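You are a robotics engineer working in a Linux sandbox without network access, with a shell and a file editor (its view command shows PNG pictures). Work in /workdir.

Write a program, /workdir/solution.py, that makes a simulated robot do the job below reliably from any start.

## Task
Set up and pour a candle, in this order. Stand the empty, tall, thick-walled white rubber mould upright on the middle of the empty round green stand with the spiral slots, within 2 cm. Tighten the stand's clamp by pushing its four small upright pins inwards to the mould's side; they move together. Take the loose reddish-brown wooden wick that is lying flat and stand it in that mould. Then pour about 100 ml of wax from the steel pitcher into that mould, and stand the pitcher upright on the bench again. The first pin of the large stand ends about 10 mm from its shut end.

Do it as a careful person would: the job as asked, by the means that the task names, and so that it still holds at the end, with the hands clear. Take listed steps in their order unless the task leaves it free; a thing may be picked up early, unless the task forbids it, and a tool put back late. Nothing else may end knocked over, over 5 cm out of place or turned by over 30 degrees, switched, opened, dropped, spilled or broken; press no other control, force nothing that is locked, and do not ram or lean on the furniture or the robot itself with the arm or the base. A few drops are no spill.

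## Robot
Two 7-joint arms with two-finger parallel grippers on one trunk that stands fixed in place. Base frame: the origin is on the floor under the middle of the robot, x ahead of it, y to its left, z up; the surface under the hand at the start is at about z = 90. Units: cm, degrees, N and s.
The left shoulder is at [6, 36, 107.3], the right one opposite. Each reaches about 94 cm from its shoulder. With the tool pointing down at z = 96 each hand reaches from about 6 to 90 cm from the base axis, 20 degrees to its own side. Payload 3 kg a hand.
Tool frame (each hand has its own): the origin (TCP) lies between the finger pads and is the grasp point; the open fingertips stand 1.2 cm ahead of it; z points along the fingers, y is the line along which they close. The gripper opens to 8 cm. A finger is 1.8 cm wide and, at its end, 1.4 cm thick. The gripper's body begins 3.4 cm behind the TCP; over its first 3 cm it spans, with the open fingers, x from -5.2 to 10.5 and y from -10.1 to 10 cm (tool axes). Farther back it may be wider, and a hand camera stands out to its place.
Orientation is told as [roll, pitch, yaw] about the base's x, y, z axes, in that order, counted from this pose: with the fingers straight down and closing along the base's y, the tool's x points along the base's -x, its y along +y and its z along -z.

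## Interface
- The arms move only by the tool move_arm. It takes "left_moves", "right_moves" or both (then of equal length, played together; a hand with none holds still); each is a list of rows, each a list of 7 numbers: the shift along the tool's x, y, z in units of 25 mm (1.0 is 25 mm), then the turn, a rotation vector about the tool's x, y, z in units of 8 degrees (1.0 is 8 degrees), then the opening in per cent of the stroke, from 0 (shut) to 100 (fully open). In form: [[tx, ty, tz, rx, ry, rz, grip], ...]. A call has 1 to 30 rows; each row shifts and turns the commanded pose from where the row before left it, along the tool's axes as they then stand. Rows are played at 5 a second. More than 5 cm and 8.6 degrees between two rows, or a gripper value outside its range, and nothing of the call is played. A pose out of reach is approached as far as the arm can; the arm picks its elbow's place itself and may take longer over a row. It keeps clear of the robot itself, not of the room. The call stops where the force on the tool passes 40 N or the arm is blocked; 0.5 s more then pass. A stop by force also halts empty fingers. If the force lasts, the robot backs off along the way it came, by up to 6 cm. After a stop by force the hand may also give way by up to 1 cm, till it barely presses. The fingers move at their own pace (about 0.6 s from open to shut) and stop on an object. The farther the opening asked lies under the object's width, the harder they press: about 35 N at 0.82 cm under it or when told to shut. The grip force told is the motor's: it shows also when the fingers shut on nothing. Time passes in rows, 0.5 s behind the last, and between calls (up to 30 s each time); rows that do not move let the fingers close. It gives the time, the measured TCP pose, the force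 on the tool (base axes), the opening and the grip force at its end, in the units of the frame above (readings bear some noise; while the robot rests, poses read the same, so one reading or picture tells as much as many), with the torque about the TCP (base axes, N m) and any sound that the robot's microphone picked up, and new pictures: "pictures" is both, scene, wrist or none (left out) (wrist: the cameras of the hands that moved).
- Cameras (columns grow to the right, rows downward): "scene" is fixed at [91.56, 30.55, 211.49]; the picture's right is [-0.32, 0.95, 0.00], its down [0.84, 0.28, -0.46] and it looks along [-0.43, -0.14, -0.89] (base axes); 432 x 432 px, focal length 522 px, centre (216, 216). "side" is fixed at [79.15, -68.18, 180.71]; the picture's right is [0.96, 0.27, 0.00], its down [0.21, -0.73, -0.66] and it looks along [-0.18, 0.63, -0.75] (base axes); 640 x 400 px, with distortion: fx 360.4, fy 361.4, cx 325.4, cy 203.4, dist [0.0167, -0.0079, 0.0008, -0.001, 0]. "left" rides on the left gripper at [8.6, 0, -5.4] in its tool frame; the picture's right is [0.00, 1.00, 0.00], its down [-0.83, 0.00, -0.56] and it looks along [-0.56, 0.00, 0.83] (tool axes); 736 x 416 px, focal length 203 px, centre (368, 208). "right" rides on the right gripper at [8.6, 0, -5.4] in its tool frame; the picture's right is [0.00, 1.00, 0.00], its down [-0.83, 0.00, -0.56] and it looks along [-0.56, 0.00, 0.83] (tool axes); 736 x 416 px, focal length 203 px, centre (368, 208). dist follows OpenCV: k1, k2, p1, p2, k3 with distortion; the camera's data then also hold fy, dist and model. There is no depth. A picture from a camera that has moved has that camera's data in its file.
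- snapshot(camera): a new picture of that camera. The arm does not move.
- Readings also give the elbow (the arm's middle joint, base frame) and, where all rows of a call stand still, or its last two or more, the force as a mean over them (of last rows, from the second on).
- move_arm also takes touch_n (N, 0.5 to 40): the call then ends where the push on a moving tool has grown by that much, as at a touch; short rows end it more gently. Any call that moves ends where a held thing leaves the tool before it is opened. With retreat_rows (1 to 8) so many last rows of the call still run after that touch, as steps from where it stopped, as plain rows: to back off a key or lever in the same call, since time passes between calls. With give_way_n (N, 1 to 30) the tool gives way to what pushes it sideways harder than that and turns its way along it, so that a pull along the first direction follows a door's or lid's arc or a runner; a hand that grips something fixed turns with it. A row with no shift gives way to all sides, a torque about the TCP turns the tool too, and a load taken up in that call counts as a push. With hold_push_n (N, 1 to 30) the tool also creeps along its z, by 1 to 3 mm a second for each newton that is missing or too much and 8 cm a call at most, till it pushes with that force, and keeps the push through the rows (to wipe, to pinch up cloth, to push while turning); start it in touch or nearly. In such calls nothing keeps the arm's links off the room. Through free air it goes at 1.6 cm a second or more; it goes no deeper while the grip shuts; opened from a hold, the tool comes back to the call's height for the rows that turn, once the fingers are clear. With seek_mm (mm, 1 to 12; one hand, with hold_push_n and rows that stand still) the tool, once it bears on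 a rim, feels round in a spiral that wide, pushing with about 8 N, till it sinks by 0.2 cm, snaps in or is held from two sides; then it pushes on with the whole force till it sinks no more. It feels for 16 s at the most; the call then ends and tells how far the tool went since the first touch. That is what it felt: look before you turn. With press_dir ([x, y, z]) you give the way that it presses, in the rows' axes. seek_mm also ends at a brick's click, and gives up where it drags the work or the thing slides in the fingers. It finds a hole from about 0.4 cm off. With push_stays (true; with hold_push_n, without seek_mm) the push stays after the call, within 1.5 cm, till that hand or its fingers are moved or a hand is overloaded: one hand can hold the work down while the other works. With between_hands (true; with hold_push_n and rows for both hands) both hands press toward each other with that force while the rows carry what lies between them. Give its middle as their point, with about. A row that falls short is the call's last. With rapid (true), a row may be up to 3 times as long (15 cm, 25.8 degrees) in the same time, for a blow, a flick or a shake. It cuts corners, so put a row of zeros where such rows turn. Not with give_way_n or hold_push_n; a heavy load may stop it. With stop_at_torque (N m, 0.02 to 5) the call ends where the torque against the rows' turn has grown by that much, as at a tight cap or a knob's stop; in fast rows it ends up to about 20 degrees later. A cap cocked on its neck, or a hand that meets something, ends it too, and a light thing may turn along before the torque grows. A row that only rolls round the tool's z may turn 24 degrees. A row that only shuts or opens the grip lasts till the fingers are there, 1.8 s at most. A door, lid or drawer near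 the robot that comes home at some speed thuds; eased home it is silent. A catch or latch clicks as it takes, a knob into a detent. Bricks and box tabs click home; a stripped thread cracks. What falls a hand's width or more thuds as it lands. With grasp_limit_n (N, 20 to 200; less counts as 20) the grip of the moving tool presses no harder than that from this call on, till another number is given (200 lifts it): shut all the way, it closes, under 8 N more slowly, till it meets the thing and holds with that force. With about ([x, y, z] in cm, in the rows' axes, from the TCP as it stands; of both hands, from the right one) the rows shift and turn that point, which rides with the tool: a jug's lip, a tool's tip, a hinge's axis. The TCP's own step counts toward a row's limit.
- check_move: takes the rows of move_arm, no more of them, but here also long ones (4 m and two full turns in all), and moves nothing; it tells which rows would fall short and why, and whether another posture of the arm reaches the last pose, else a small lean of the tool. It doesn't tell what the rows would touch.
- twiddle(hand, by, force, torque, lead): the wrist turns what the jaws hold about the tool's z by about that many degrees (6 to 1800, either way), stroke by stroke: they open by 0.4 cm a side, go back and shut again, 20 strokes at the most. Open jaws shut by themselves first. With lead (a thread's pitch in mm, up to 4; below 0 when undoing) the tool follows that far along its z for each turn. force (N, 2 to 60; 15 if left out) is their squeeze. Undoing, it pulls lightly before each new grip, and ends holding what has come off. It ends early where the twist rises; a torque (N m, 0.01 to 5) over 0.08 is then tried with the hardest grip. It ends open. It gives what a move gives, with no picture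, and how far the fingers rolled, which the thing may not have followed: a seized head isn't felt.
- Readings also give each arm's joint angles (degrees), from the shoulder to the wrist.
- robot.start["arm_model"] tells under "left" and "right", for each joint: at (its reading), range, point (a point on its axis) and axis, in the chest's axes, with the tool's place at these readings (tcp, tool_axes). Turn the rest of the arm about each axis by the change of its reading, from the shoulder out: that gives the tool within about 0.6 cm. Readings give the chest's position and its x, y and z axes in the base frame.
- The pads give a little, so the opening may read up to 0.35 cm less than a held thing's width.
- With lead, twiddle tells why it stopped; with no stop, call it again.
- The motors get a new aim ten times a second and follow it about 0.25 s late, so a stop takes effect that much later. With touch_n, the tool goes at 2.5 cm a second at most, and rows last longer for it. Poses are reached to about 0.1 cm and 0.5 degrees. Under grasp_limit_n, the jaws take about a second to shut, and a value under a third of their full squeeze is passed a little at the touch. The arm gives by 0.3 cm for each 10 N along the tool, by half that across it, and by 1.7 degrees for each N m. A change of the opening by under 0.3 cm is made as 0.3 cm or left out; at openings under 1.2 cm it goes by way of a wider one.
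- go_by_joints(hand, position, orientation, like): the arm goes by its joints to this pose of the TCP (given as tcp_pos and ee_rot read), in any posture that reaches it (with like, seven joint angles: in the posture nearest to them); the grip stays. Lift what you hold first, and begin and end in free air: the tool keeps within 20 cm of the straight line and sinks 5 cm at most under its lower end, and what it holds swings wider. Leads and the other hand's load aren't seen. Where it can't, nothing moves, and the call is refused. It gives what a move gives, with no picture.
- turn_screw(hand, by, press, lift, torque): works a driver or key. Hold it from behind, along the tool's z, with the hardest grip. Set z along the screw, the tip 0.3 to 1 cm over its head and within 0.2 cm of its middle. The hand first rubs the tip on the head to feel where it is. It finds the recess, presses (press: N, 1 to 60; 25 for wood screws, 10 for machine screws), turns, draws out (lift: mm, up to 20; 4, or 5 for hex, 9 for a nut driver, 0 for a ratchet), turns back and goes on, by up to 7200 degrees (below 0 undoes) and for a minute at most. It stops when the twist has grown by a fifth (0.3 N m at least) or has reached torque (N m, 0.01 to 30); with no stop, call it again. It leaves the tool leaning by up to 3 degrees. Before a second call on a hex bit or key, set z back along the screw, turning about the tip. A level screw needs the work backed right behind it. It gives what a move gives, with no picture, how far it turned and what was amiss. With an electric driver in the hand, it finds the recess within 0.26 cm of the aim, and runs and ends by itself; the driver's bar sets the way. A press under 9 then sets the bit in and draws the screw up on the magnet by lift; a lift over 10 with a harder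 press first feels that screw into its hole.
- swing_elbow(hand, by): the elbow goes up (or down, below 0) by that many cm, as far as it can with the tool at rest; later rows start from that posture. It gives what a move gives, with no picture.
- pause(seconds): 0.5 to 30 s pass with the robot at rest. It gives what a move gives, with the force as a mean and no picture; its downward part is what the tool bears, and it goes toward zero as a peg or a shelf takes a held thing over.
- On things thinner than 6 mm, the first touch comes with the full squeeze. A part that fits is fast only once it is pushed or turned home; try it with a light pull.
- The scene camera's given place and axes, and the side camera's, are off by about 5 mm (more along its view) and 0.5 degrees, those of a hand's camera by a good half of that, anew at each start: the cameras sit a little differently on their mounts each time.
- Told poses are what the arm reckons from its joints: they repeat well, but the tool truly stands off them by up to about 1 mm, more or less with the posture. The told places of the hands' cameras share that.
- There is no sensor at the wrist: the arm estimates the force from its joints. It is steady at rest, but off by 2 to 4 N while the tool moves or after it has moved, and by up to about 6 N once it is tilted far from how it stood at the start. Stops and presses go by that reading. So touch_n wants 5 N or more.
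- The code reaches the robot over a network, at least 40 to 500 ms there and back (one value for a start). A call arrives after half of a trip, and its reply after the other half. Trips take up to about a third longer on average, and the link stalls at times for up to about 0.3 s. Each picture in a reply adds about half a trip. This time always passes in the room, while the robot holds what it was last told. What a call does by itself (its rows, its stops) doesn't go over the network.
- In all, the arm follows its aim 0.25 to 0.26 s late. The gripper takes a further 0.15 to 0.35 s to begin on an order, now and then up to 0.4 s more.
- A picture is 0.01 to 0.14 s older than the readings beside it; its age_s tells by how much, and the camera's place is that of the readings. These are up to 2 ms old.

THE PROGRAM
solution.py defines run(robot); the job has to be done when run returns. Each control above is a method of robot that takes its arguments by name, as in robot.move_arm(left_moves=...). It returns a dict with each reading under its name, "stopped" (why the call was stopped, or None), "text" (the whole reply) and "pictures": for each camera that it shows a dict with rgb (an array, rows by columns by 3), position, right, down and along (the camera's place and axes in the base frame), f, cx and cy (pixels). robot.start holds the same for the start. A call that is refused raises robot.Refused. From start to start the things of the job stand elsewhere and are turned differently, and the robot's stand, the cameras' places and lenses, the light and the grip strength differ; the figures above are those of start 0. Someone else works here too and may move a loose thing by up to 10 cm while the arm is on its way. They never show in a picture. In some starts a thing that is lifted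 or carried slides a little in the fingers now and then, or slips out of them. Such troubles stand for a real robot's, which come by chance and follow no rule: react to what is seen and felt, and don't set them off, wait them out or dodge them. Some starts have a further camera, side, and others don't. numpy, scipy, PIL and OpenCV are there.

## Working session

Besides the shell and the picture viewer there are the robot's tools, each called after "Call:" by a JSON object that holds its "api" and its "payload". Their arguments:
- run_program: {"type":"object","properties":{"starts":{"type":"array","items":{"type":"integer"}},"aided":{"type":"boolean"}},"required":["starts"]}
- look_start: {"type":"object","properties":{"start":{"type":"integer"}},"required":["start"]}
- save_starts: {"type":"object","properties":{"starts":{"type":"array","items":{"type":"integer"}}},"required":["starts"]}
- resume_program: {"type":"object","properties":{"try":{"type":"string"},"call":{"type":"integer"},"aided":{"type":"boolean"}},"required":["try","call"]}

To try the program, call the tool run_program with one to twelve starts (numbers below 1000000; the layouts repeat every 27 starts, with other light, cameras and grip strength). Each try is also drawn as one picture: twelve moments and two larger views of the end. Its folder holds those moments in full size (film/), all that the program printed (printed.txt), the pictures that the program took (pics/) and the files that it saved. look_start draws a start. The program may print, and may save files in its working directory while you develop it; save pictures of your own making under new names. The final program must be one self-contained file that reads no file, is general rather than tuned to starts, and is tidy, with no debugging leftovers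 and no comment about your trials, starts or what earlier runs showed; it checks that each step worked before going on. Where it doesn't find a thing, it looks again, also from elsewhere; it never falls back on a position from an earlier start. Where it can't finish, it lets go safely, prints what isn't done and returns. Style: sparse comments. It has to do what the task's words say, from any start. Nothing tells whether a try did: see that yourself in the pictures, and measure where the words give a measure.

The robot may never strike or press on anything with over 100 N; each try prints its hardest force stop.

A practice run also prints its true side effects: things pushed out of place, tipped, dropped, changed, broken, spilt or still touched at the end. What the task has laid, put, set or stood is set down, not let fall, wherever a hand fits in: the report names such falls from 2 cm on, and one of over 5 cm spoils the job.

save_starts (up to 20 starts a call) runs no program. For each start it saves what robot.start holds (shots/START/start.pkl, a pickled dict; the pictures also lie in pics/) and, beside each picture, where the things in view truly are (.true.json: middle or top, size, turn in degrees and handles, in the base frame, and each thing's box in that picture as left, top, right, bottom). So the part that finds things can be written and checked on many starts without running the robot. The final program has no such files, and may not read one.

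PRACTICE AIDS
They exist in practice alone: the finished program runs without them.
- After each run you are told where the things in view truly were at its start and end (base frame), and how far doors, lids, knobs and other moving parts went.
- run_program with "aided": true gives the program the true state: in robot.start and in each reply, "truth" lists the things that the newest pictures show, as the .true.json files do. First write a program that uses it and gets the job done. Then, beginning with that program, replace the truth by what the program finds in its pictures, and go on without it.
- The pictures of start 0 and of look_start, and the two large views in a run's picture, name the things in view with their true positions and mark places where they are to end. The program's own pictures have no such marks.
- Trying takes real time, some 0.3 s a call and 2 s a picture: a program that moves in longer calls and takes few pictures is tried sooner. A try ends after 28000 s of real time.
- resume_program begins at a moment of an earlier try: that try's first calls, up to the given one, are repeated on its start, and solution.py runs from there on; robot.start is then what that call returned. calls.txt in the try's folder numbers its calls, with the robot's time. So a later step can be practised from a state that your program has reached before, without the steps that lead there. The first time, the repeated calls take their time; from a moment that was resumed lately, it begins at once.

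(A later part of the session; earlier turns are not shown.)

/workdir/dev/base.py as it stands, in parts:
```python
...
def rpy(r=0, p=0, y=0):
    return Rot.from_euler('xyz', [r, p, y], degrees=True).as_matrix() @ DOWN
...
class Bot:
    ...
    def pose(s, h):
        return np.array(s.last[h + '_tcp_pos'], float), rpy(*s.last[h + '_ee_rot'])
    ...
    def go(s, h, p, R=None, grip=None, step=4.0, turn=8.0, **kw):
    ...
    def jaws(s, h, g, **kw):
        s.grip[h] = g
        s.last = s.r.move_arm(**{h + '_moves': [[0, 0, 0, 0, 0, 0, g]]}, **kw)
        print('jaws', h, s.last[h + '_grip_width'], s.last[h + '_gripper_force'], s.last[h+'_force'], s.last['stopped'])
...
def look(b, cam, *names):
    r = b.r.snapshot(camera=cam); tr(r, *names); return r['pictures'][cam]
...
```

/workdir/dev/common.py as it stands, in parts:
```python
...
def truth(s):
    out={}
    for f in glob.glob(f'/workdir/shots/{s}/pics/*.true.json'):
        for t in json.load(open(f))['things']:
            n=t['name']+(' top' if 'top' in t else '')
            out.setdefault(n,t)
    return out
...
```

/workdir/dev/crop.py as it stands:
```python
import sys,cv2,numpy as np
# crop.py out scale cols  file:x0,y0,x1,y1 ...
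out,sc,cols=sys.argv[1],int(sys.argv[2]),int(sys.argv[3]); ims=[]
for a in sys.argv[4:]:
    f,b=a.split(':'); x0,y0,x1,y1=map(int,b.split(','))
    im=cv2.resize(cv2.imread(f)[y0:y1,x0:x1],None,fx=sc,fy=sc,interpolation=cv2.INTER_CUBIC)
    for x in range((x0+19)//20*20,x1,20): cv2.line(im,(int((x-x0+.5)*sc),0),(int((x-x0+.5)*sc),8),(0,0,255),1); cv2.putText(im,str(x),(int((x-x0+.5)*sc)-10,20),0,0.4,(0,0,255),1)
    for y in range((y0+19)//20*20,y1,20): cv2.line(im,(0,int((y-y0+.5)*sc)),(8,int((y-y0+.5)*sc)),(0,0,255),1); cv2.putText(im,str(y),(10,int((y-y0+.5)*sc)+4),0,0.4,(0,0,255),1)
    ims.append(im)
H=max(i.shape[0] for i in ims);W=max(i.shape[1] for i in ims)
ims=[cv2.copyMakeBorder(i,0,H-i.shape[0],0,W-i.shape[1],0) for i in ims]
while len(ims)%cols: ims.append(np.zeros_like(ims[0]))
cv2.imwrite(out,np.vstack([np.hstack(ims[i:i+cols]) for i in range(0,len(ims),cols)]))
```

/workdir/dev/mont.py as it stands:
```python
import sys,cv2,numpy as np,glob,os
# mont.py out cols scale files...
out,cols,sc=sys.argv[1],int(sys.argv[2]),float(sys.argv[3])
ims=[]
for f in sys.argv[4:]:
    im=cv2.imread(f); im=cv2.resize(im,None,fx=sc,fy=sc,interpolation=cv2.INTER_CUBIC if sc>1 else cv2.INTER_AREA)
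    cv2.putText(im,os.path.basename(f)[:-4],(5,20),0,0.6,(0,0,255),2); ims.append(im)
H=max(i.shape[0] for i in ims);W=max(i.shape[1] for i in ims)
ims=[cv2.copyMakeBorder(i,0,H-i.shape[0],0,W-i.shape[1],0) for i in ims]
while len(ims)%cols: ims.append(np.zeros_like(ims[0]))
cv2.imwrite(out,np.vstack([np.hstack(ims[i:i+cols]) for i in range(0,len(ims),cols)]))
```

```bash
cd /workdir; grep -E "^go|first pin|mould|'large centring stand', 'centre" runs/011_start0/printed.txt | head -52 | cut -c1-140; ls runs/011_start0/pics/*.png | tail -14; tail -16 runs/011_start0/calls.txt; python dev/mont.py view/a.png 2 1 $(ls runs/011_start0/pics/*.png | tail -10 | sed -n '1p;3p;6,10p')
```

```text
go right t 22.5 [ 50   0 106] err [-0.01  0.01 -0.04] 0.27 F [0.3, 3.2, -0.9] w 0.0 [20.8, -2.4, 10.2, 131.7, 72.1, 45.6, 69.3]
go right t 28.3 [50.   2.  93.2] err [-0.03 -0.01  0.03] 0.36 F [1.4, 3.8, 1.0] w 0.0 [22.2, 13.6, 12.3, 129.7, 86.2, 38.4, 50.4]
   T {'name': 'spare candle mould', 'centre': [49.9, 9.9, 95.0], 'yaw': 175.0, 'tilt': 0, 'foot_top_z': [91.5, 98.5]}
   T {'name': 'first pin of the large stand', 'centre': [50.0, 4.4, 91.9], 'now': -0.5}
   T {'name': 'large centring stand', 'centre': [50.1, 10.0, 90.4], 'yaw': -90.0, 'tilt': 0, 'foot_top_z': [90.0, 90.8]}
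go right t 30.1 [50.   3.  93.2] err [ 0.03  0.01 -0.05] 0.35 F [1.2, 3.0, -0.9] w 0.0 [22.8, 14.5, 12.9, 128.7, 87.7, 37.4, 49.8]
   T {'name': 'spare candle mould', 'centre': [49.9, 9.9, 95.0], 'yaw': 175.0, 'tilt': 0, 'foot_top_z': [91.5, 98.5]}
   T {'name': 'first pin of the large stand', 'centre': [50.0, 4.4, 91.9], 'now': -0.5}
   T {'name': 'large centring stand', 'centre': [50.1, 10.0, 90.4], 'yaw': -90.0, 'tilt': 0, 'foot_top_z': [90.0, 90.8]}
go right t 31.4 [50.   3.3 93.2] err [-0.06 -0.07  0.08] 0.35 F [1.3, 3.8, -0.2] w 0.0 [23.0, 14.4, 13.1, 128.6, 87.7, 37.2, 50.1]
   T {'name': 'spare candle mould', 'centre': [49.9, 9.9, 95.0], 'yaw': 177.0, 'tilt': 0, 'foot_top_z': [91.5, 98.5]}
   T {'name': 'first pin of the large stand', 'centre': [50.0, 4.5, 91.9], 'now': -0.43}
   T {'name': 'large centring stand', 'centre': [50.1, 10.1, 90.4], 'yaw': -91.0, 'tilt': 0, 'foot_top_z': [90.0, 90.8]}
go right t 32.6 [50.   3.6 93.2] err [ 0.08  0.03 -0.04] 0.43 F [1.2, 2.2, 0.8] w 0.0 [23.3, 15.0, 13.1, 127.8, 86.8, 36.8, 50.6]
   T {'name': 'spare candle mould', 'centre': [50.0, 9.9, 95.0], 'yaw': -170.0, 'tilt': 0, 'foot_top_z': [91.5, 98.5]}
   T {'name': 'first pin of the large stand', 'centre': [50.0, 5.0, 91.9], 'now': 0.02}
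   T {'name': 'large centring stand', 'centre': [50.1, 10.1, 90.4], 'yaw': -90.0, 'tilt': 0, 'foot_top_z': [90.0, 90.8]}
go right t 33.6 [50.   3.8 93.2] err [ 0.02  0.   -0.06] 0.47 F [1.0, 1.8, 0.9] w 0.0 [23.2, 15.2, 13.2, 127.7, 86.7, 37.3, 51.1]
   T {'name': 'spare candle mould', 'centre': [50.0, 9.9, 95.0], 'yaw': -166.0, 'tilt': 0, 'foot_top_z': [91.5, 98.5]}
   T {'name': 'first pin of the large stand', 'centre': [50.0, 5.2, 91.9], 'now': 0.17}
   T {'name': 'large centring stand', 'centre': [50.1, 10.1, 90.4], 'yaw': -90.0, 'tilt': 0, 'foot_top_z': [90.0, 90.8]}
go right t 34.6 [50.   4.  93.2] err [-0.07  0.01  0.07] 0.44 F [1.7, 0.7, -0.9] w 0.0 [23.6, 15.0, 13.4, 127.8, 87.5, 36.1, 50.8]
   T {'name': 'spare candle mould', 'centre': [50.0, 10.0, 95.0], 'yaw': -165.0, 'tilt': 0, 'foot_top_z': [91.5, 98.5]}
   T {'name': 'first pin of the large stand', 'centre': [50.0, 5.3, 91.9], 'now': 0.23}
   T {'name': 'large centring stand', 'centre': [50.0, 10.2, 90.4], 'yaw': -91.0, 'tilt': 0, 'foot_top_z': [90.0, 90.8]}
go right t 35.6 [50.   4.1 93.2] err [ 0.05 -0.09  0.  ] 0.35 F [0.9, 1.7, -0.3] w 0.0 [23.4, 15.2, 13.4, 127.6, 87.9, 36.6, 50.3]
   T {'name': 'spare candle mould', 'centre': [50.0, 10.0, 95.0], 'yaw': -165.0, 'tilt': 0, 'foot_top_z': [91.5, 98.5]}
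   T {'name': 'first pin of the large stand', 'centre': [50.0, 5.3, 91.9], 'now': 0.24}
   T {'name': 'large centring stand', 'centre': [50.1, 10.2, 90.4], 'yaw': -90.0, 'tilt': 0, 'foot_top_z': [90.0, 90.8]}
go right t 36.6 [50.   4.2 93.2] err [-0.04  0.01  0.07] 0.44 F [1.5, 0.5, 2.3] w 0.0 [23.5, 15.4, 13.4, 127.3, 86.8, 36.9, 51.4]
   T {'name': 'spare candle mould', 'centre': [50.0, 10.2, 95.0], 'yaw': -165.0, 'tilt': 0, 'foot_top_z': [91.5, 98.5]}
   T {'name': 'first pin of the large stand', 'centre': [50.0, 5.5, 91.9], 'now': 0.24}
   T {'name': 'large centring stand', 'centre': [50.1, 10.4, 90.4], 'yaw': -91.0, 'tilt': 0, 'foot_top_z': [90.0, 90.8]}
go right t 37.7 [50.   4.3 93.2] err [0.02 0.03 0.03] 0.38 F [1.6, 2.7, 0.1] w 0.0 [23.8, 15.4, 13.5, 127.3, 87.6, 35.9, 50.9]
   T {'name': 'spare candle mould', 'centre': [50.0, 10.4, 95.0], 'yaw': -164.0, 'tilt': 0, 'foot_top_z': [91.5, 98.5]}
   T {'name': 'first pin of the large stand', 'centre': [50.0, 5.7, 91.9], 'now': 0.27}
   T {'name': 'large centring stand', 'centre': [50.1, 10.6, 90.4], 'yaw': -90.0, 'tilt': 0, 'foot_top_z': [90.0, 90.8]}
go right t 38.7 [50.   4.4 93.2] err [-0.02 -0.02 -0.07] 0.22 F [1.1, 1.3, 1.4] w 0.0 [23.7, 15.6, 13.6, 127.2, 87.6, 36.0, 50.8]
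   T {'name': 'spare candle mould', 'centre': [50.0, 10.4, 95.0], 'yaw': -164.0, 'tilt': 0, 'foot_top_z': [91.5, 98.5]}
   T {'name': 'first pin of the large stand', 'centre': [50.0, 5.7, 91.9], 'now': 0.27}
   T {'name': 'large centring stand', 'centre': [50.1, 10.6, 90.4], 'yaw': -91.0, 'tilt': 0, 'foot_top_z': [90.0, 90.8]}
go right t 39.9 [50  1 95] err [ 0.02  0.03 -0.09] 0.38 F [1.6, 4.6, -0.2] w 0.0 [21.3, 10.8, 12.0, 131.0, 84.3, 40.1, 52.4]
go right t 42.1 [ 50  -5 108] err [ 0.01 -0.03  0.07] 0.34 F [0.8, 3.9, -0.9] w 0.0 [16.6, -7.9, 7.7, 134.7, 68.5, 51.9, 69.5]
   T {'name': 'spare candle mould', 'centre': [50.0, 10.5, 95.0], 'yaw': -164.0, 'tilt': 0, 'foot_top_z': [91.5, 98.5]}
   T {'name': 'first pin of the large stand', 'centre': [50.0, 5.7, 91.9], 'now': 0.28}
   T {'name': 'large centring stand', 'centre': [50.1, 10.6, 90.4], 'yaw': -91.0, 'tilt': 0, 'foot_top_z': [90.0, 90.8]}
go right t 45.6 [ 42  -5 110] err [ 0.09  0.04 -0.03] 0.33 F [0.9, 0.8, -1.6] w 3.2 [21.4, -14.3, 18.1, 129.3, 4.9, 64.3, 37.1]
go right t 48.6 [ 40.   -1.5 102. ] err [-0.01  0.   -0.04] 0.41 F [0.8, 1.0, -0.6] w 3.2 [30.9, -7.4, 14.4, 134.9, 1.9, 52.3, -46.2]
go right t 53.0 [40.  -1.5 93. ] err [ 0.   -0.01  0.05] 0.22 F [-0.2, 1.2, 0.5] w 3.2 [30.6, 1.9, 14.9, 139.6, -1.2, 38.6, -43.6]
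go right t 54.6 [40.   -1.5  91.35] err [0.   0.02 0.03] 0.0 F [-0.3, 1.2, -0.6] w 3.2 [30.5, 4.0, 14.8, 140.0, -2.2, 36.1, -42.8]
go right t 58.7 [40.  -1.5 95. ] err [ 0.02 -0.01  0.04] 0.0 F [-0.5, 2.2, -2.1] w 1.35 [30.4, -0.5, 15.1, 138.9, -0.2, 41.6, -44.3]
go right t 60.5 [ 40  -4 104] err [-0.01  0.01 -0.03] 0.0 F [0.5, 2.3, -2.5] w 1.35 [29.6, -12.0, 13.4, 136.6, 3.0, 55.1, -49.0]
runs/011_start0/pics/042_right.png
runs/011_start0/pics/045_right.png
runs/011_start0/pics/048_right.png
runs/011_start0/pics/052_right.png
runs/011_start0/pics/055_right.png
runs/011_start0/pics/057_right.png
runs/011_start0/pics/059_right.png
runs/011_start0/pics/062_right.png
runs/011_start0/pics/064_right.png
runs/011_start0/pics/066_right.png
runs/011_start0/pics/069_left.png
runs/011_start0/pics/071_left.png
runs/011_start0/pics/072_right.png
runs/011_start0/pics/073_side.png
47 54.6 s move_arm
48 54.8 s snapshot
49 57.1 s move_arm
50 57.2 s snapshot
51 58.7 s move_arm
52 58.8 s snapshot
53 60.5 s move_arm
54 60.6 s snapshot
55 62.7 s move_arm
56 62.9 s snapshot
57 65.2 s move_arm
58 65.3 s snapshot
59 67.0 s move_arm
60 67.1 s snapshot
61 67.3 s snapshot
62 67.5 s snapshot
```

View /workdir/view/a.png

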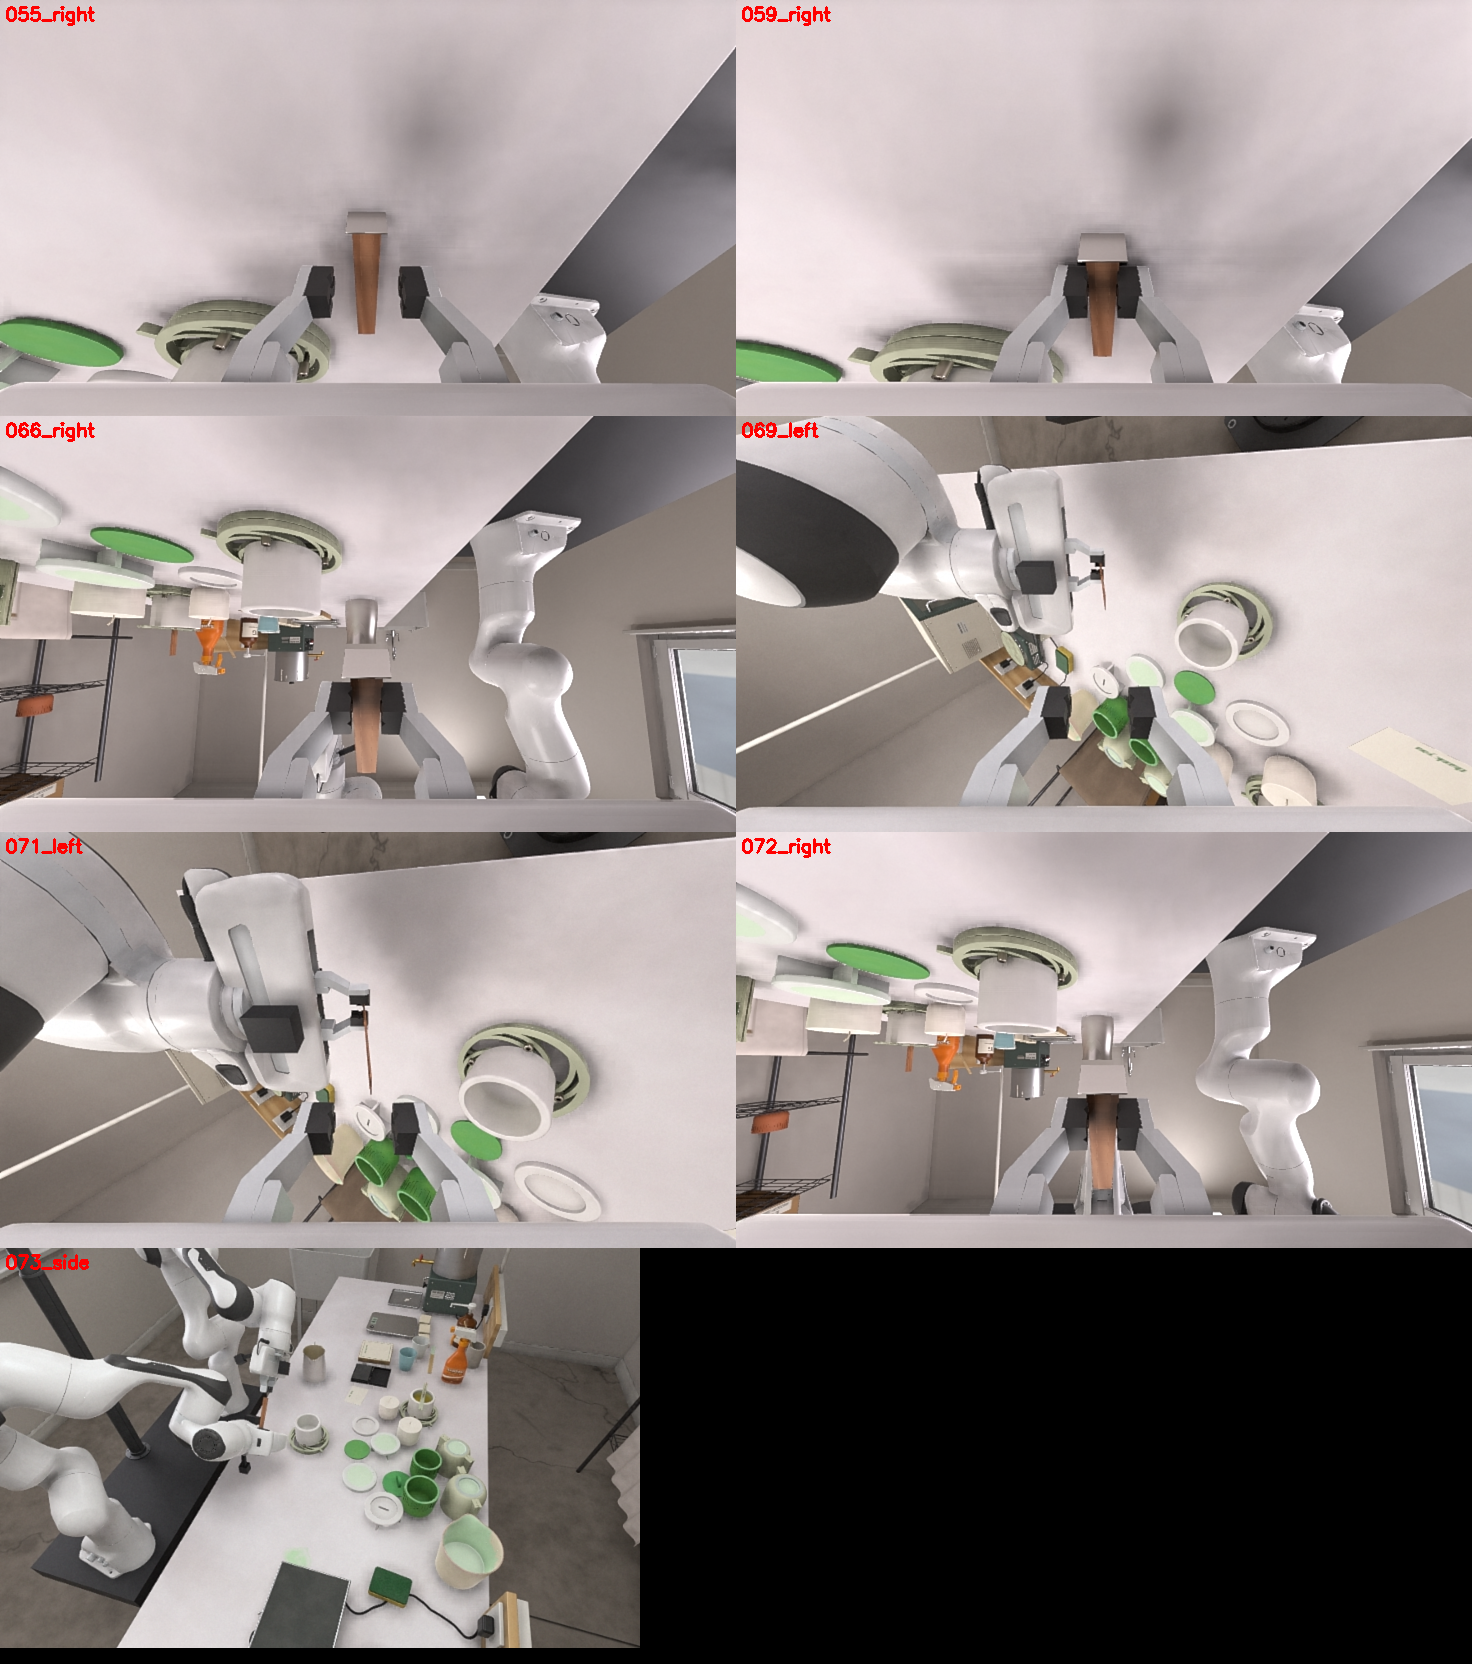

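```bash
cd /workdir; cat dev/base.py > solution.py; cat >> solution.py <<'EOF'
def run(robot):
    b = Bot(robot)
    b.grip['right'] = 0
    R = rpy(0, 52, -90)
    for y, z in [(3.8, 93.1), (3.8, 93.0), (3.8, 92.9), (3.85, 92.85), (3.9, 92.8), (4.0, 92.8), (4.1, 92.8), (4.2, 92.8)]:
        r = b.go('right', [50, y, z], R, step=0.25, touch_n=15);  look(b, 'right', 'spare candle', 'large cent', 'first pin')
        if r['stopped']: break
    b.go('right', [50, 1, 95], R, step=2)
    b.go('right', [50, -5, 108], R, step=2); look(b, 'right', 'spare candle', 'large cent', 'pin of')
EOF
```

```text
(no output)
```

Call:
{"api": "resume_program", "payload": {"try": "runs/011_start0", "call": 27, "aided": true}}

```text
start 0: the program ran to its end; ended at 46 s after 19 calls; force stops 0; side effects: none; picture: runs/012_start0/film.png
truly, at the start (base frame, cm): spare candle mould middle [60.6, -15.2, 93.5], turned 174.0 degrees; large centring stand top [50.0, 10.0, 91.5], turned -95.0 degrees; first pin of the large stand middle [50.0, 4.3, 91.9], slid to -0.5 (shut -0.6, open 1.9); spare wooden wick middle [40.0, 2.4, 90.4], turned 0.0 degrees; steel pouring pitcher middle [41.4, 45.1, 96.0], turned -75.0 degrees; bench casting area top [68.5, 10.0, 90.0], turned -90.0 degrees; thank-you card middle [60.5, 37.5, 90.0], turned -96.0 degrees; third pin of the large stand middle [50.0, 15.6, 91.9], slid to -0.5 (shut -0.6, open 1.9); small candle middle [73.8, 29.7, 93.3], turned 10.0 degrees; small flat lid mould middle [67.3, 22.0, 90.5], turned -90.0 degrees; second pin of the large stand middle [55.6, 9.9, 91.9], slid to -0.5 (shut -0.6, open 1.9); large stand spiral plate middle [50.0, 9.9, 91.2], turned to -14.0 degrees (shut -14.0, open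 51.0); ink pad middle [59.9, 50.5, 90.7], turned -90.0 degrees; fourth pin of the large stand middle [44.4, 10.0, 91.9], slid to -0.5 (shut -0.6, open 1.9); large centring stand middle [50.0, 10.0, 90.4], turned -90.0 degrees; wick bar middle [84.5, 33.4, 98.7], turned -91.0 degrees
truly, at the end (base frame, cm): spare candle mould middle [49.9, 10.1, 95.0], turned -165.0 degrees; large centring stand top [50.0, 10.3, 91.5], turned -74.0 degrees; first pin of the large stand middle [49.9, 5.4, 91.9], slid to 0.27 (shut -0.6, open 1.9); spare wooden wick middle [40.0, 2.4, 90.4], turned 0.0 degrees; steel pouring pitcher middle [41.4, 45.1, 96.0], turned -75.0 degrees; bench casting area top [68.5, 10.0, 90.0], turned -90.0 degrees; second pin of the large stand middle [54.9, 10.2, 91.9], slid to 0.27 (shut -0.6, open 1.9); large stand spiral plate middle [50.1, 10.2, 91.2], turned to 7.6 degrees (shut -14.0, open 51.0); fourth pin of the large stand middle [45.1, 10.3, 91.9], slid to 0.27 (shut -0.6, open 1.9); large centring stand middle [50.0, 10.3, 90.4], turned -91.0 degrees; third pin of the large stand middle [50.1, 15.1, 91.9], slid to 0.27 (shut -0.6, open 1.9); flat disc casting middle [70.2, -0.9, 91.2], turned -90.0 degrees; large flat lid mould middle [70.2, -0.9, 90.7], turned -90.0 degrees; flat pot lid middle [66.8, 10.5, 90.3], turned -90.0 degrees; thank-you card middle [60.5, 37.5, 90.0], turned -96.0 degrees; ink pad middle [59.9, 50.5, 90.7], turned -90.0 degrees
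truly, parts that move: first pin of the large stand slides from -6 (shut) to 19 (open) mm: -5 at the start, -5 to 3 on the way, 2.7 at the end; third pin of the large stand slides from -6 (shut) to 19 (open) mm: -5 at the start, -5 to 3 on the way, 2.7 at the end; second pin of the large stand slides from -6 (shut) to 19 (open) mm: -5 at the start, -5 to 3 on the way, 2.7 at the end; large stand spiral plate turns from -14 (shut) to 51 (open) degrees: -14 at the start, -14 to 8.3 on the way, 7.6 at the end; fourth pin of the large stand slides from -6 (shut) to 19 (open) mm: -5 at the start, -5 to 3 on the way, 2.7 at the end
0.01 0.12] 0.17 F [0.8, -0.6, 10.3] w 0.0 [23.4, 15.6, 13.3, 127.4, 87.3, 36.7, 50.7]
   T {'name': 'spare candle mould', 'centre': [50.0, 10.2, 95.0], 'yaw': -165.0, 'tilt': 0, 'foot_top_z': [91.5, 98.5]}
   T {'name': 'large centring stand', 'top': [50.1, 10.4, 91.5], 'yaw': -75.0}
   T {'name': 'first pin of the large stand', 'centre': [50.0, 5.5, 91.9], 'now': 0.25}
   T {'name': 'large centring stand', 'centre': [50.1, 10.4, 90.4], 'yaw': -91.0, 'tilt': 0, 'foot_top_z': [90.0, 90.8]}
go right t 40.9 [50.   4.1 92.8] err [-0.01  0.01  0.07] 0.35 F [1.4, 0.2, 13.3] w 0.0 [23.4, 15.7, 13.5, 127.4, 88.2, 36.4, 50.0]
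   T {'name': 'spare candle mould', 'centre': [50.0, 10.3, 95.0], 'yaw': -165.0, 'tilt': 0, 'foot_top_z': [91.5, 98.5]}
   T {'name': 'large centring stand', 'top': [50.1, 10.5, 91.5], 'yaw': -74.0}
   T {'name': 'first pin of the large stand', 'centre': [50.0, 5.6, 91.9], 'now': 0.29}
   T {'name': 'large centring stand', 'centre': [50.1, 10.5, 90.4], 'yaw': -91.0, 'tilt': 0, 'foot_top_z': [90.0, 90.8]}
go right t 41.9 [50.   4.2 92.8] err [ 0.01 -0.07  0.07] 0.27 F [0.7, -1.9, 14.9] w 0.0 [23.5, 15.8, 13.4, 127.3, 87.5, 36.3, 50.8]
   T {'name': 'spare candle mould', 'centre': [50.0, 10.3, 95.0], 'yaw': -165.0, 'tilt': 0, 'foot_top_z': [91.5, 98.5]}
   T {'name': 'large centring stand', 'top': [50.1, 10.5, 91.5], 'yaw': -74.0}
   T {'name': 'first pin of the large stand', 'centre': [50.0, 5.6, 91.9], 'now': 0.3}
   T {'name': 'large centring stand', 'centre': [50.1, 10.5, 90.4], 'yaw': -91.0, 'tilt': 0, 'foot_top_z': [90.0, 90.8]}
go right t 43.1 [50  1 95] err [-0.12  0.17 -0.57] 0.4 F [0.7, 4.3, -1.9] w 0.0 [21.6, 11.3, 12.2, 131.0, 84.9, 39.2, 52.0]
go right t 45.3 [ 50  -5 108] err [ 0.04 -0.06 -0.01] 0.31 F [0.3, 4.0, -0.2] w 0.0 [16.7, -8.0, 7.8, 135.0, 68.7, 51.5, 68.9]
   T {'name': 'spare candle mould', 'centre': [49.9, 10.1, 95.0], 'yaw': -165.0, 'tilt': 0, 'foot_top_z': [91.5, 98.5]}
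   T {'name': 'large centring stand', 'top': [50.0, 10.3, 91.5], 'yaw': -74.0}
   T {'name': 'first pin of the large stand', 'centre': [49.9, 5.4, 91.9], 'now': 0.27}
   T {'name': 'second pin of the large stand', 'centre': [54.9, 10.2, 91.9], 'now': 0.27}
   T {'name': 'fourth pin of the large stand', 'centre': [45.1, 10.3, 91.9], 'now': 0.27}
   T {'name': 'large centring stand', 'centre': [50.0, 10.3, 90.4], 'yaw': -91.0, 'tilt': 0, 'foot_top_z': [90.0, 90.8]}
   T {'name': 'third pin of the large stand', 'centre': [50.1, 15.1, 91.9], 'now': 0.27}
```

```bash
cd /workdir; grep -vE "'top'" runs/012_start0/printed.txt | head -34 | cut -c1-120; ls runs/012_start0/pics/*.png | tail -10; python dev/crop.py view/a.png 4 2 $(ls runs/012_start0/pics/*.png | tail -9 | head -1):250,140,490,330 $(ls runs/012_start0/pics/*.png | tail -2 | head -1):250,140,490,330 $(ls runs/012_start0/pics/*.png | tail -1):250,60,490,250
```

```text
go right t 34.4 [50.   3.8 93.1] err [-0.12 -0.02  0.06] 0.52 F [1.1, 1.4, 0.7] w 0.0 [23.5, 14.9, 13.3, 128.1, 87.7, 36
   T {'name': 'spare candle mould', 'centre': [50.0, 9.9, 95.0], 'yaw': -166.0, 'tilt': 0, 'foot_top_z': [91.5, 98.5]}
   T {'name': 'first pin of the large stand', 'centre': [50.0, 5.2, 91.9], 'now': 0.17}
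   T {'name': 'large centring stand', 'centre': [50.1, 10.1, 90.4], 'yaw': -90.0, 'tilt': 0, 'foot_top_z': [90.0, 90.8]}
go right t 35.8 [50.   3.8 93. ] err [0.04 0.   0.02] 0.27 F [0.4, 1.8, 1.1] w 0.0 [23.2, 15.4, 13.2, 127.7, 87.3, 37.1,
   T {'name': 'spare candle mould', 'centre': [50.0, 10.0, 95.0], 'yaw': -165.0, 'tilt': 0, 'foot_top_z': [91.5, 98.5]}
   T {'name': 'first pin of the large stand', 'centre': [50.0, 5.3, 91.9], 'now': 0.23}
   T {'name': 'large centring stand', 'centre': [50.1, 10.2, 90.4], 'yaw': -90.0, 'tilt': 0, 'foot_top_z': [90.0, 90.8]}
go right t 36.8 [50.   3.8 92.9] err [ 0.04 -0.03  0.07] 0.21 F [0.5, 1.7, 1.4] w 0.0 [23.2, 15.4, 13.2, 127.7, 87.4, 37
   T {'name': 'spare candle mould', 'centre': [50.0, 10.0, 95.0], 'yaw': -165.0, 'tilt': 0, 'foot_top_z': [91.5, 98.5]}
   T {'name': 'first pin of the large stand', 'centre': [50.0, 5.3, 91.9], 'now': 0.23}
   T {'name': 'large centring stand', 'centre': [50.1, 10.2, 90.4], 'yaw': -90.0, 'tilt': 0, 'foot_top_z': [90.0, 90.8]}
go right t 37.8 [50.    3.85 92.85] err [ 0.04 -0.07  0.09] 0.57 F [0.1, 0.6, 4.4] w 0.0 [23.4, 15.4, 13.3, 127.8, 87.8,
   T {'name': 'spare candle mould', 'centre': [50.0, 10.0, 95.0], 'yaw': -165.0, 'tilt': 0, 'foot_top_z': [91.5, 98.5]}
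   T {'name': 'first pin of the large stand', 'centre': [50.0, 5.3, 91.9], 'now': 0.24}
   T {'name': 'large centring stand', 'centre': [50.1, 10.2, 90.4], 'yaw': -90.0, 'tilt': 0, 'foot_top_z': [90.0, 90.8]}
go right t 38.8 [50.   3.9 92.8] err [0.   0.01 0.13] 0.33 F [2.0, 2.1, 6.4] w 0.0 [23.2, 15.6, 13.3, 127.6, 87.8, 37.0,
   T {'name': 'spare candle mould', 'centre': [50.0, 10.2, 95.0], 'yaw': -165.0, 'tilt': 0, 'foot_top_z': [91.5, 98.5]}
   T {'name': 'first pin of the large stand', 'centre': [50.0, 5.4, 91.9], 'now': 0.24}
   T {'name': 'large centring stand', 'centre': [50.1, 10.3, 90.4], 'yaw': -91.0, 'tilt': 0, 'foot_top_z': [90.0, 90.8]}
go right t 39.8 [50.   4.  92.8] err [0.01 0.01 0.12] 0.17 F [0.8, -0.6, 10.3] w 0.0 [23.4, 15.6, 13.3, 127.4, 87.3, 36.
   T {'name': 'spare candle mould', 'centre': [50.0, 10.2, 95.0], 'yaw': -165.0, 'tilt': 0, 'foot_top_z': [91.5, 98.5]}
   T {'name': 'first pin of the large stand', 'centre': [50.0, 5.5, 91.9], 'now': 0.25}
   T {'name': 'large centring stand', 'centre': [50.1, 10.4, 90.4], 'yaw': -91.0, 'tilt': 0, 'foot_top_z': [90.0, 90.8]}
go right t 40.9 [50.   4.1 92.8] err [-0.01  0.01  0.07] 0.35 F [1.4, 0.2, 13.3] w 0.0 [23.4, 15.7, 13.5, 127.4, 88.2, 3
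   T {'name': 'spare candle mould', 'centre': [50.0, 10.3, 95.0], 'yaw': -165.0, 'tilt': 0, 'foot_top_z': [91.5, 98.5]}
   T {'name': 'first pin of the large stand', 'centre': [50.0, 5.6, 91.9], 'now': 0.29}
   T {'name': 'large centring stand', 'centre': [50.1, 10.5, 90.4], 'yaw': -91.0, 'tilt': 0, 'foot_top_z': [90.0, 90.8]}
go right t 41.9 [50.   4.2 92.8] err [ 0.01 -0.07  0.07] 0.27 F [0.7, -1.9, 14.9] w 0.0 [23.5, 15.8, 13.4, 127.3, 87.5, 
   T {'name': 'spare candle mould', 'centre': [50.0, 10.3, 95.0], 'yaw': -165.0, 'tilt': 0, 'foot_top_z': [91.5, 98.5]}
   T {'name': 'first pin of the large stand', 'centre': [50.0, 5.6, 91.9], 'now': 0.3}
   T {'name': 'large centring stand', 'centre': [50.1, 10.5, 90.4], 'yaw': -91.0, 'tilt': 0, 'foot_top_z': [90.0, 90.8]}
go right t 43.1 [50  1 95] err [-0.12  0.17 -0.57] 0.4 F [0.7, 4.3, -1.9] w 0.0 [21.6, 11.3, 12.2, 131.0, 84.9, 39.2, 52
go right t 45.3 [ 50  -5 108] err [ 0.04 -0.06 -0.01] 0.31 F [0.3, 4.0, -0.2] w 0.0 [16.7, -8.0, 7.8, 135.0, 68.7, 51.5,
runs/012_start0/pics/037_right.png
runs/012_start0/pics/039_right.png
runs/012_start0/pics/041_right.png
runs/012_start0/pics/043_right.png
runs/012_start0/pics/046_right.png
runs/012_start0/pics/048_right.png
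runs/012_start0/pics/050_right.png
runs/012_start0/pics/052_right.png
runs/012_start0/pics/056_right.png
```

View /workdir/view/a.png

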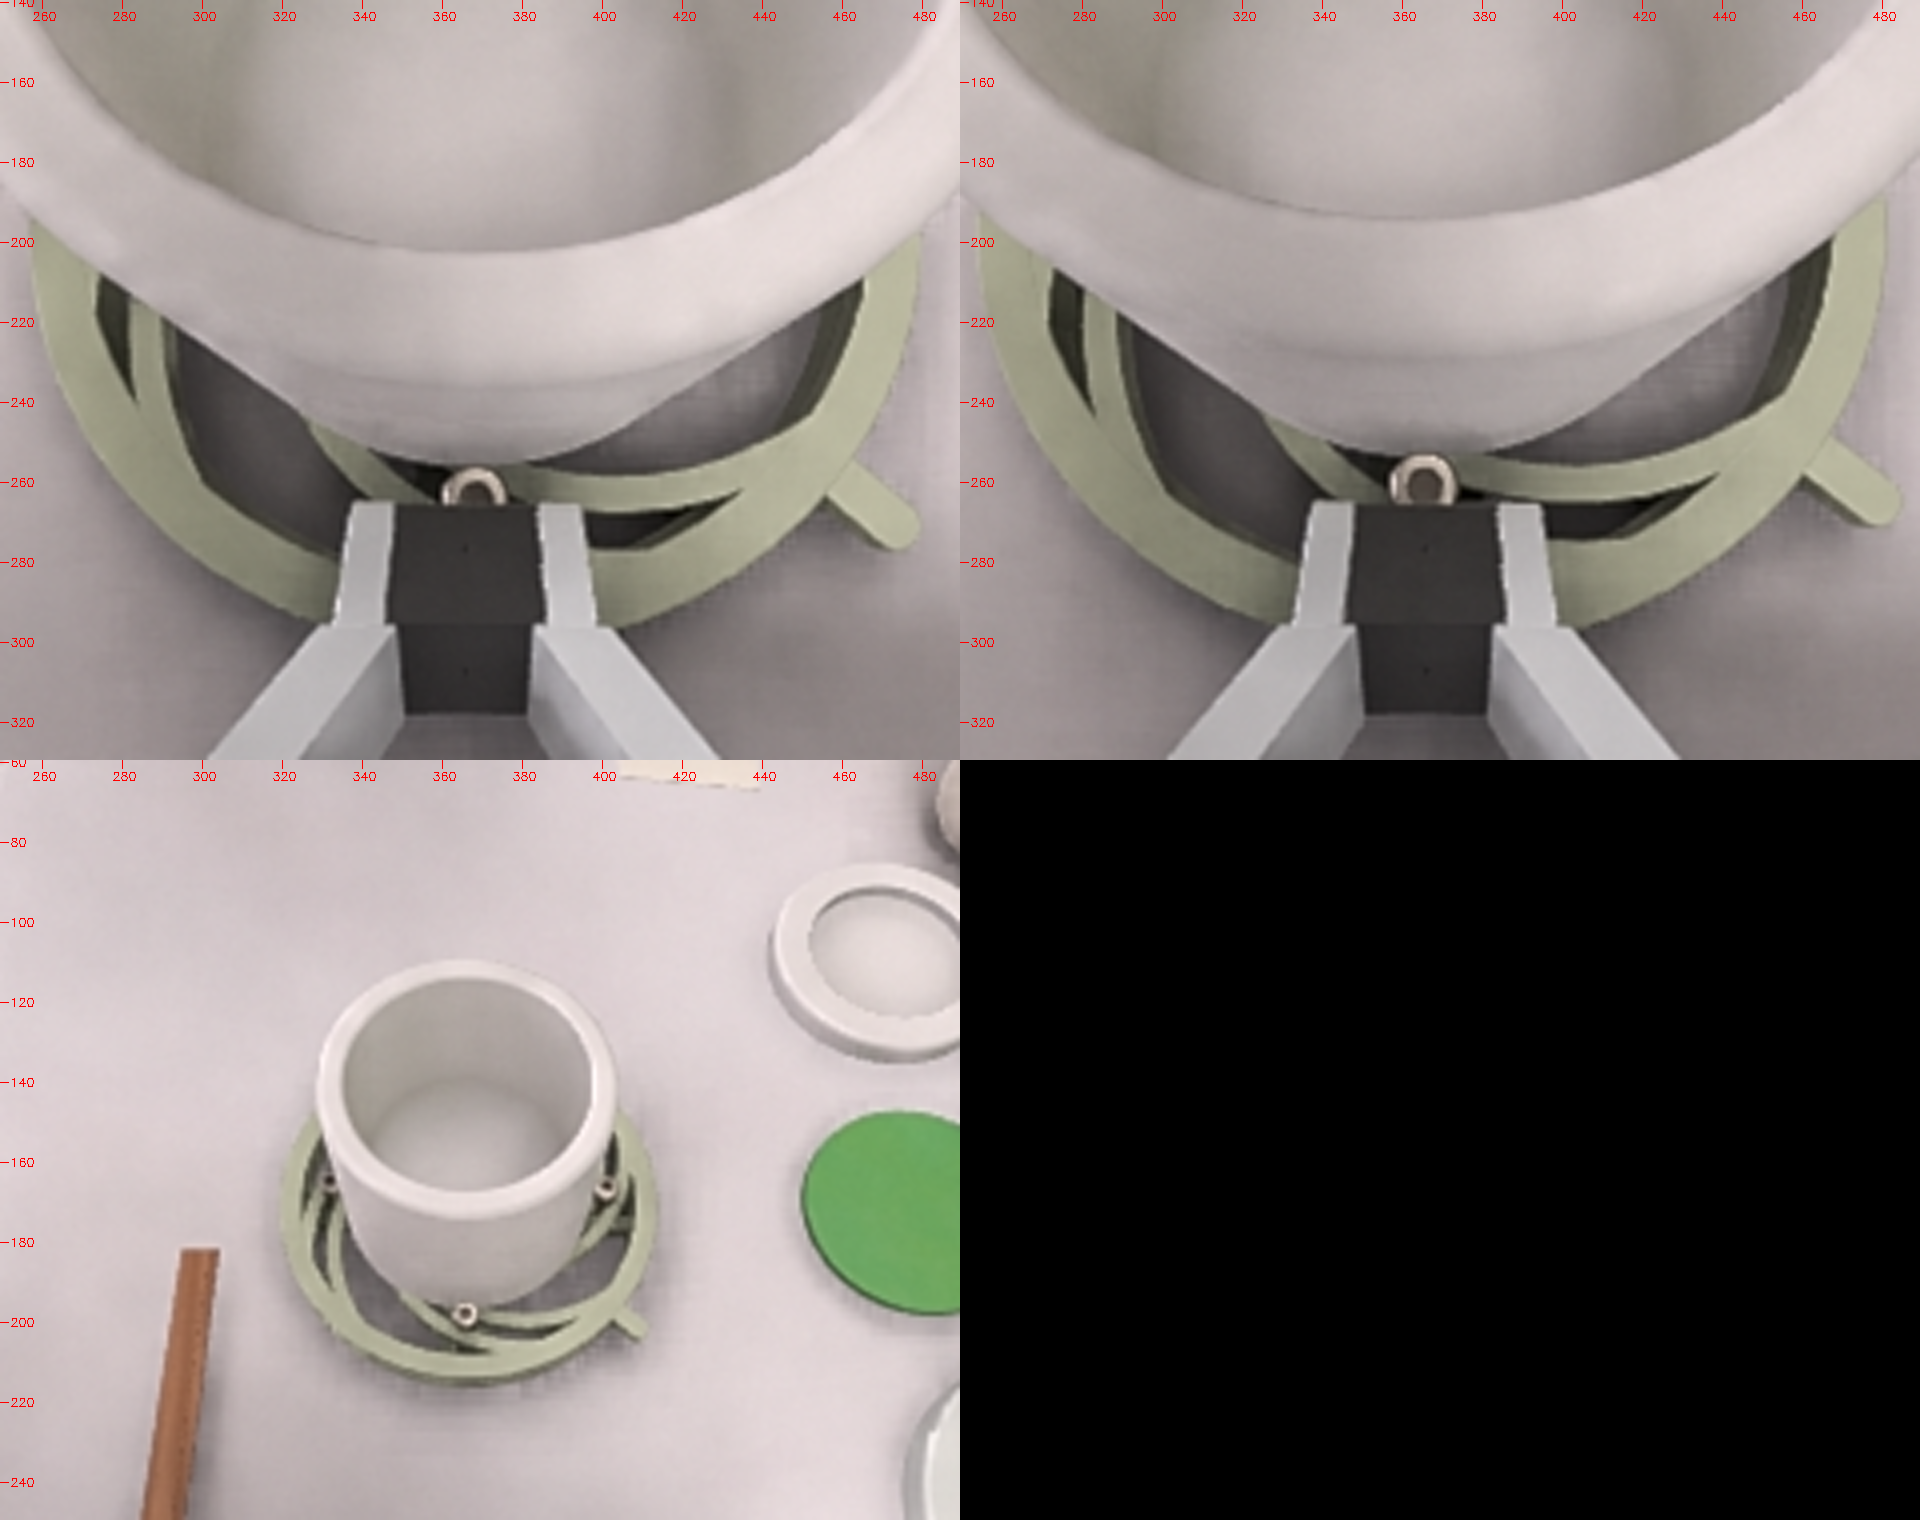

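```bash
cd /workdir; cat > /tmp/l.py <<'EOF'
import sys; sys.path.insert(0,'dev')
from common import *
for s in range(27):
    t=truth(s); S=np.array(t['large centring stand']['centre'][:2]) if 'large centring stand' in t else None
    p=t.get('steel pouring pitcher'); m=t.get('spare candle mould')
    if p is None or S is None: print(s,'-',S); continue
    y=np.radians(p['yaw']); a=np.array(p['centre'][:2])+1.4*np.array([np.cos(y),np.sin(y)])
    print(s,'S',S,'pitch rel',np.round(a-S,1),'yaw',p['yaw'],'mould rel',np.round(np.array(m['centre'][:2])-S,1) if m else None)
t=truth(0); S=np.array([50,10])
allt={}
for s in range(27):
    t=truth(s)
    if 'large centring stand' not in t: continue
    S=np.array(t['large centring stand']['centre'][:2])
    for n,v in t.items():
        if 'centre' in v and 'size' in v: allt.setdefault(n,[]).append((*(np.array(v['centre'][:2])-S),*v['size'],v['foot_top_z'][1] if 'foot_top_z' in v else 0))
for n,v in allt.items():
    v=np.array(v); print(n, np.round(v.mean(0),1), 'spread',np.round(np.ptp(v[:,:2],axis=0),1))
EOF
python /tmp/l.py
```

```text
0 S [50. 10.] pitch rel [-8.2 33.7] yaw -75.0 mould rel [ 10.6 -25.2]
1 S [55. 10.] pitch rel [-12.   26.7] yaw -142.0 mould rel [  4. -22.]
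2 S [55. 10.] pitch rel [-12.2  19.7] yaw -21.0 mould rel [  7.7 -23.6]
3 S [60.  5.] pitch rel [-7.  19.1] yaw 111.0 mould rel [  4. -22.]
4 - None
5 S [55.  5.] pitch rel [-2.9 37.8] yaw 3.0 mould rel [  2.1 -16.6]
6 - None
7 S [55.  5.] pitch rel [-3.6 40.4] yaw -73.0 mould rel [  6.1 -32.1]
8 S [60.  5.] pitch rel [-12.3  31.6] yaw 62.0 mould rel [  3.8 -29.7]
9 S [55.  5.] pitch rel [-10.4  28.7] yaw 72.0 mould rel [ 10.3 -24.2]
10 S [55.  5.] pitch rel [-11.9  21.4] yaw -14.0 mould rel [  3.6 -19.8]
11 S [55. 10.] pitch rel [-14.1  15.2] yaw -103.0 mould rel [  5.3 -28.4]
12 S [55.  5.] pitch rel [-3.  24.4] yaw 11.0 mould rel [  3.2 -15.6]
13 - None
14 S [55.  0.] pitch rel [-13.4  31.3] yaw -5.0 mould rel [ 10.  -28.8]
15 - None
16 S [60.  5.] pitch rel [-13.9  36.3] yaw 25.0 mould rel [  5.8 -33.3]
17 - None
18 S [55. 10.] pitch rel [-10.7  21.6] yaw 118.0 mould rel [  5.  -29.5]
19 - None
20 S [55.  5.] pitch rel [-8.2 24.4] yaw -91.0 mould rel [  3.4 -18.5]
21 S [55.  0.] pitch rel [-17.   36.7] yaw 100.0 mould rel [ 11.7 -26.4]
22 S [55.  0.] pitch rel [-16.   12.1] yaw 100.0 mould rel [  4. -22.]
23 S [60.  5.] pitch rel [-12.7  16.5] yaw -44.0 mould rel [  2.3 -25.2]
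24 S [60.  5.] pitch rel [-12.2  18.5] yaw -32.0 mould rel [  4. -22.]
25 S [60.  5.] pitch rel [-15.3  11.1] yaw -5.0 mould rel [  7.3 -26.7]
26 S [55.  0.] pitch rel [-14.4  40.3] yaw 71.0 mould rel [  2.7 -22. ]
spare candle mould [  5.6 -24.5   8.6   8.6   7.   97. ] spread [ 9.6 17.7]
spare wooden wick [-10.   -7.6   1.9   1.5  12.7  91.5] spread [0. 0.]
steel pouring pitcher [-11.6  26.   14.3   9.4  12.  102. ] spread [12.8 31. ]
thank-you card [10.5 27.5 10.   6.5  0.  90. ] spread [0. 0.]
small candle [23.8 19.7  6.8  6.8  6.6 96.6] spread [0. 0.]
small flat lid mould [17.3 12.   9.7  9.7  1.1 91.1] spread [0. 0.]
ink pad [ 9.9 40.5 11.   7.2  1.4 91.4] spread [0. 0.]
large centring stand [ 0.   0.  13.7 13.7  0.8 90.8] spread [0. 0.]
wick bar [34.5 23.4 14.6  1.3  0.4 98.9] spread [0. 0.]
flat pot lid [16.8  0.5  8.5  8.5  0.6 90.6] spread [0. 0.]
knobbed disc casting [25.6  3.2  6.9  6.9  2.6 93.5] spread [0. 0.]
flat disc casting [ 20.2 -10.9   7.8   7.8   0.5  91.5] spread [0. 0.]
large flat lid mould [ 20.2 -10.9  10.9  10.9   1.5  91.5] spread [0. 0.]
large finned lid mould [ 29.3 -21.7  11.   11.    4.   94. ] spread [0. 0.]
vibrating table [ 17. -56.  20.  16.   7.  97.] spread [0. 0.]
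```

```bash
cd /workdir; cat dev/base.py > solution.py; cat >> solution.py <<'EOF'
def run(robot):
    b = Bot(robot)
    b.grip['right'] = 0; b.grip['left'] = 35
    S = np.array([50, 10.5, 0])
    p, R = b.pose('right')
    g = p + R @ [-9.4, 0, 1.25]
    L = Rot.from_euler('x', -43, degrees=True).as_matrix() @ rpy(0, 0, 0)
    b.go('left', g - 3 * L[:, 2], L, step=2); look(b, 'left', 'wooden wick')
    b.go('left', g, L, step=1, touch_n=6); look(b, 'left', 'wooden wick'); look(b, 'right')
    b.jaws('left', 0, grasp_limit_n=20); look(b, 'left', 'wooden wick'); look(b, 'right')
    b.jaws('right', 45); look(b, 'left', 'wooden wick')
    b.go('right', p - 6 * R[:, 2], R, step=2); look(b, 'left', 'wooden wick'); look(b, 'right')
    Rw = rpy(0, 52, -90)
    b.go('right', [42, -15, 112], rpy(0, 0, 30))
    b.go('right', [50, -8, 106], Rw)
    b.go('left', [42, 8, 113], rpy(), step=2, turn=5); look(b, 'left', 'wooden wick'); look(b, 'right')
    b.go('left', S + [0, 0, 112], rpy(), step=2); look(b, 'left', 'wooden wick'); look(b, 'right')
    b.go('left', S + [0, 0, 105.5], rpy(), step=2); look(b, 'left', 'wooden wick'); look(b, 'right')
    for z in (104.8, 104.6, 104.4, 104.3, 104.2, 104.1):
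        r = b.go('left', S + [0, 0, z], rpy(), step=0.2, touch_n=5); look(b, 'left', 'wooden wick')
        if r['stopped']: break
    b.jaws('left', 30); look(b, 'left', 'wooden wick'); look(b, 'right')
    b.go('left', S + [0, 0, 112], rpy(), step=2); look(b, 'left', 'wooden wick'); look(b, 'right'); look(b, 'side')
EOF
```

```text
(no output)
```

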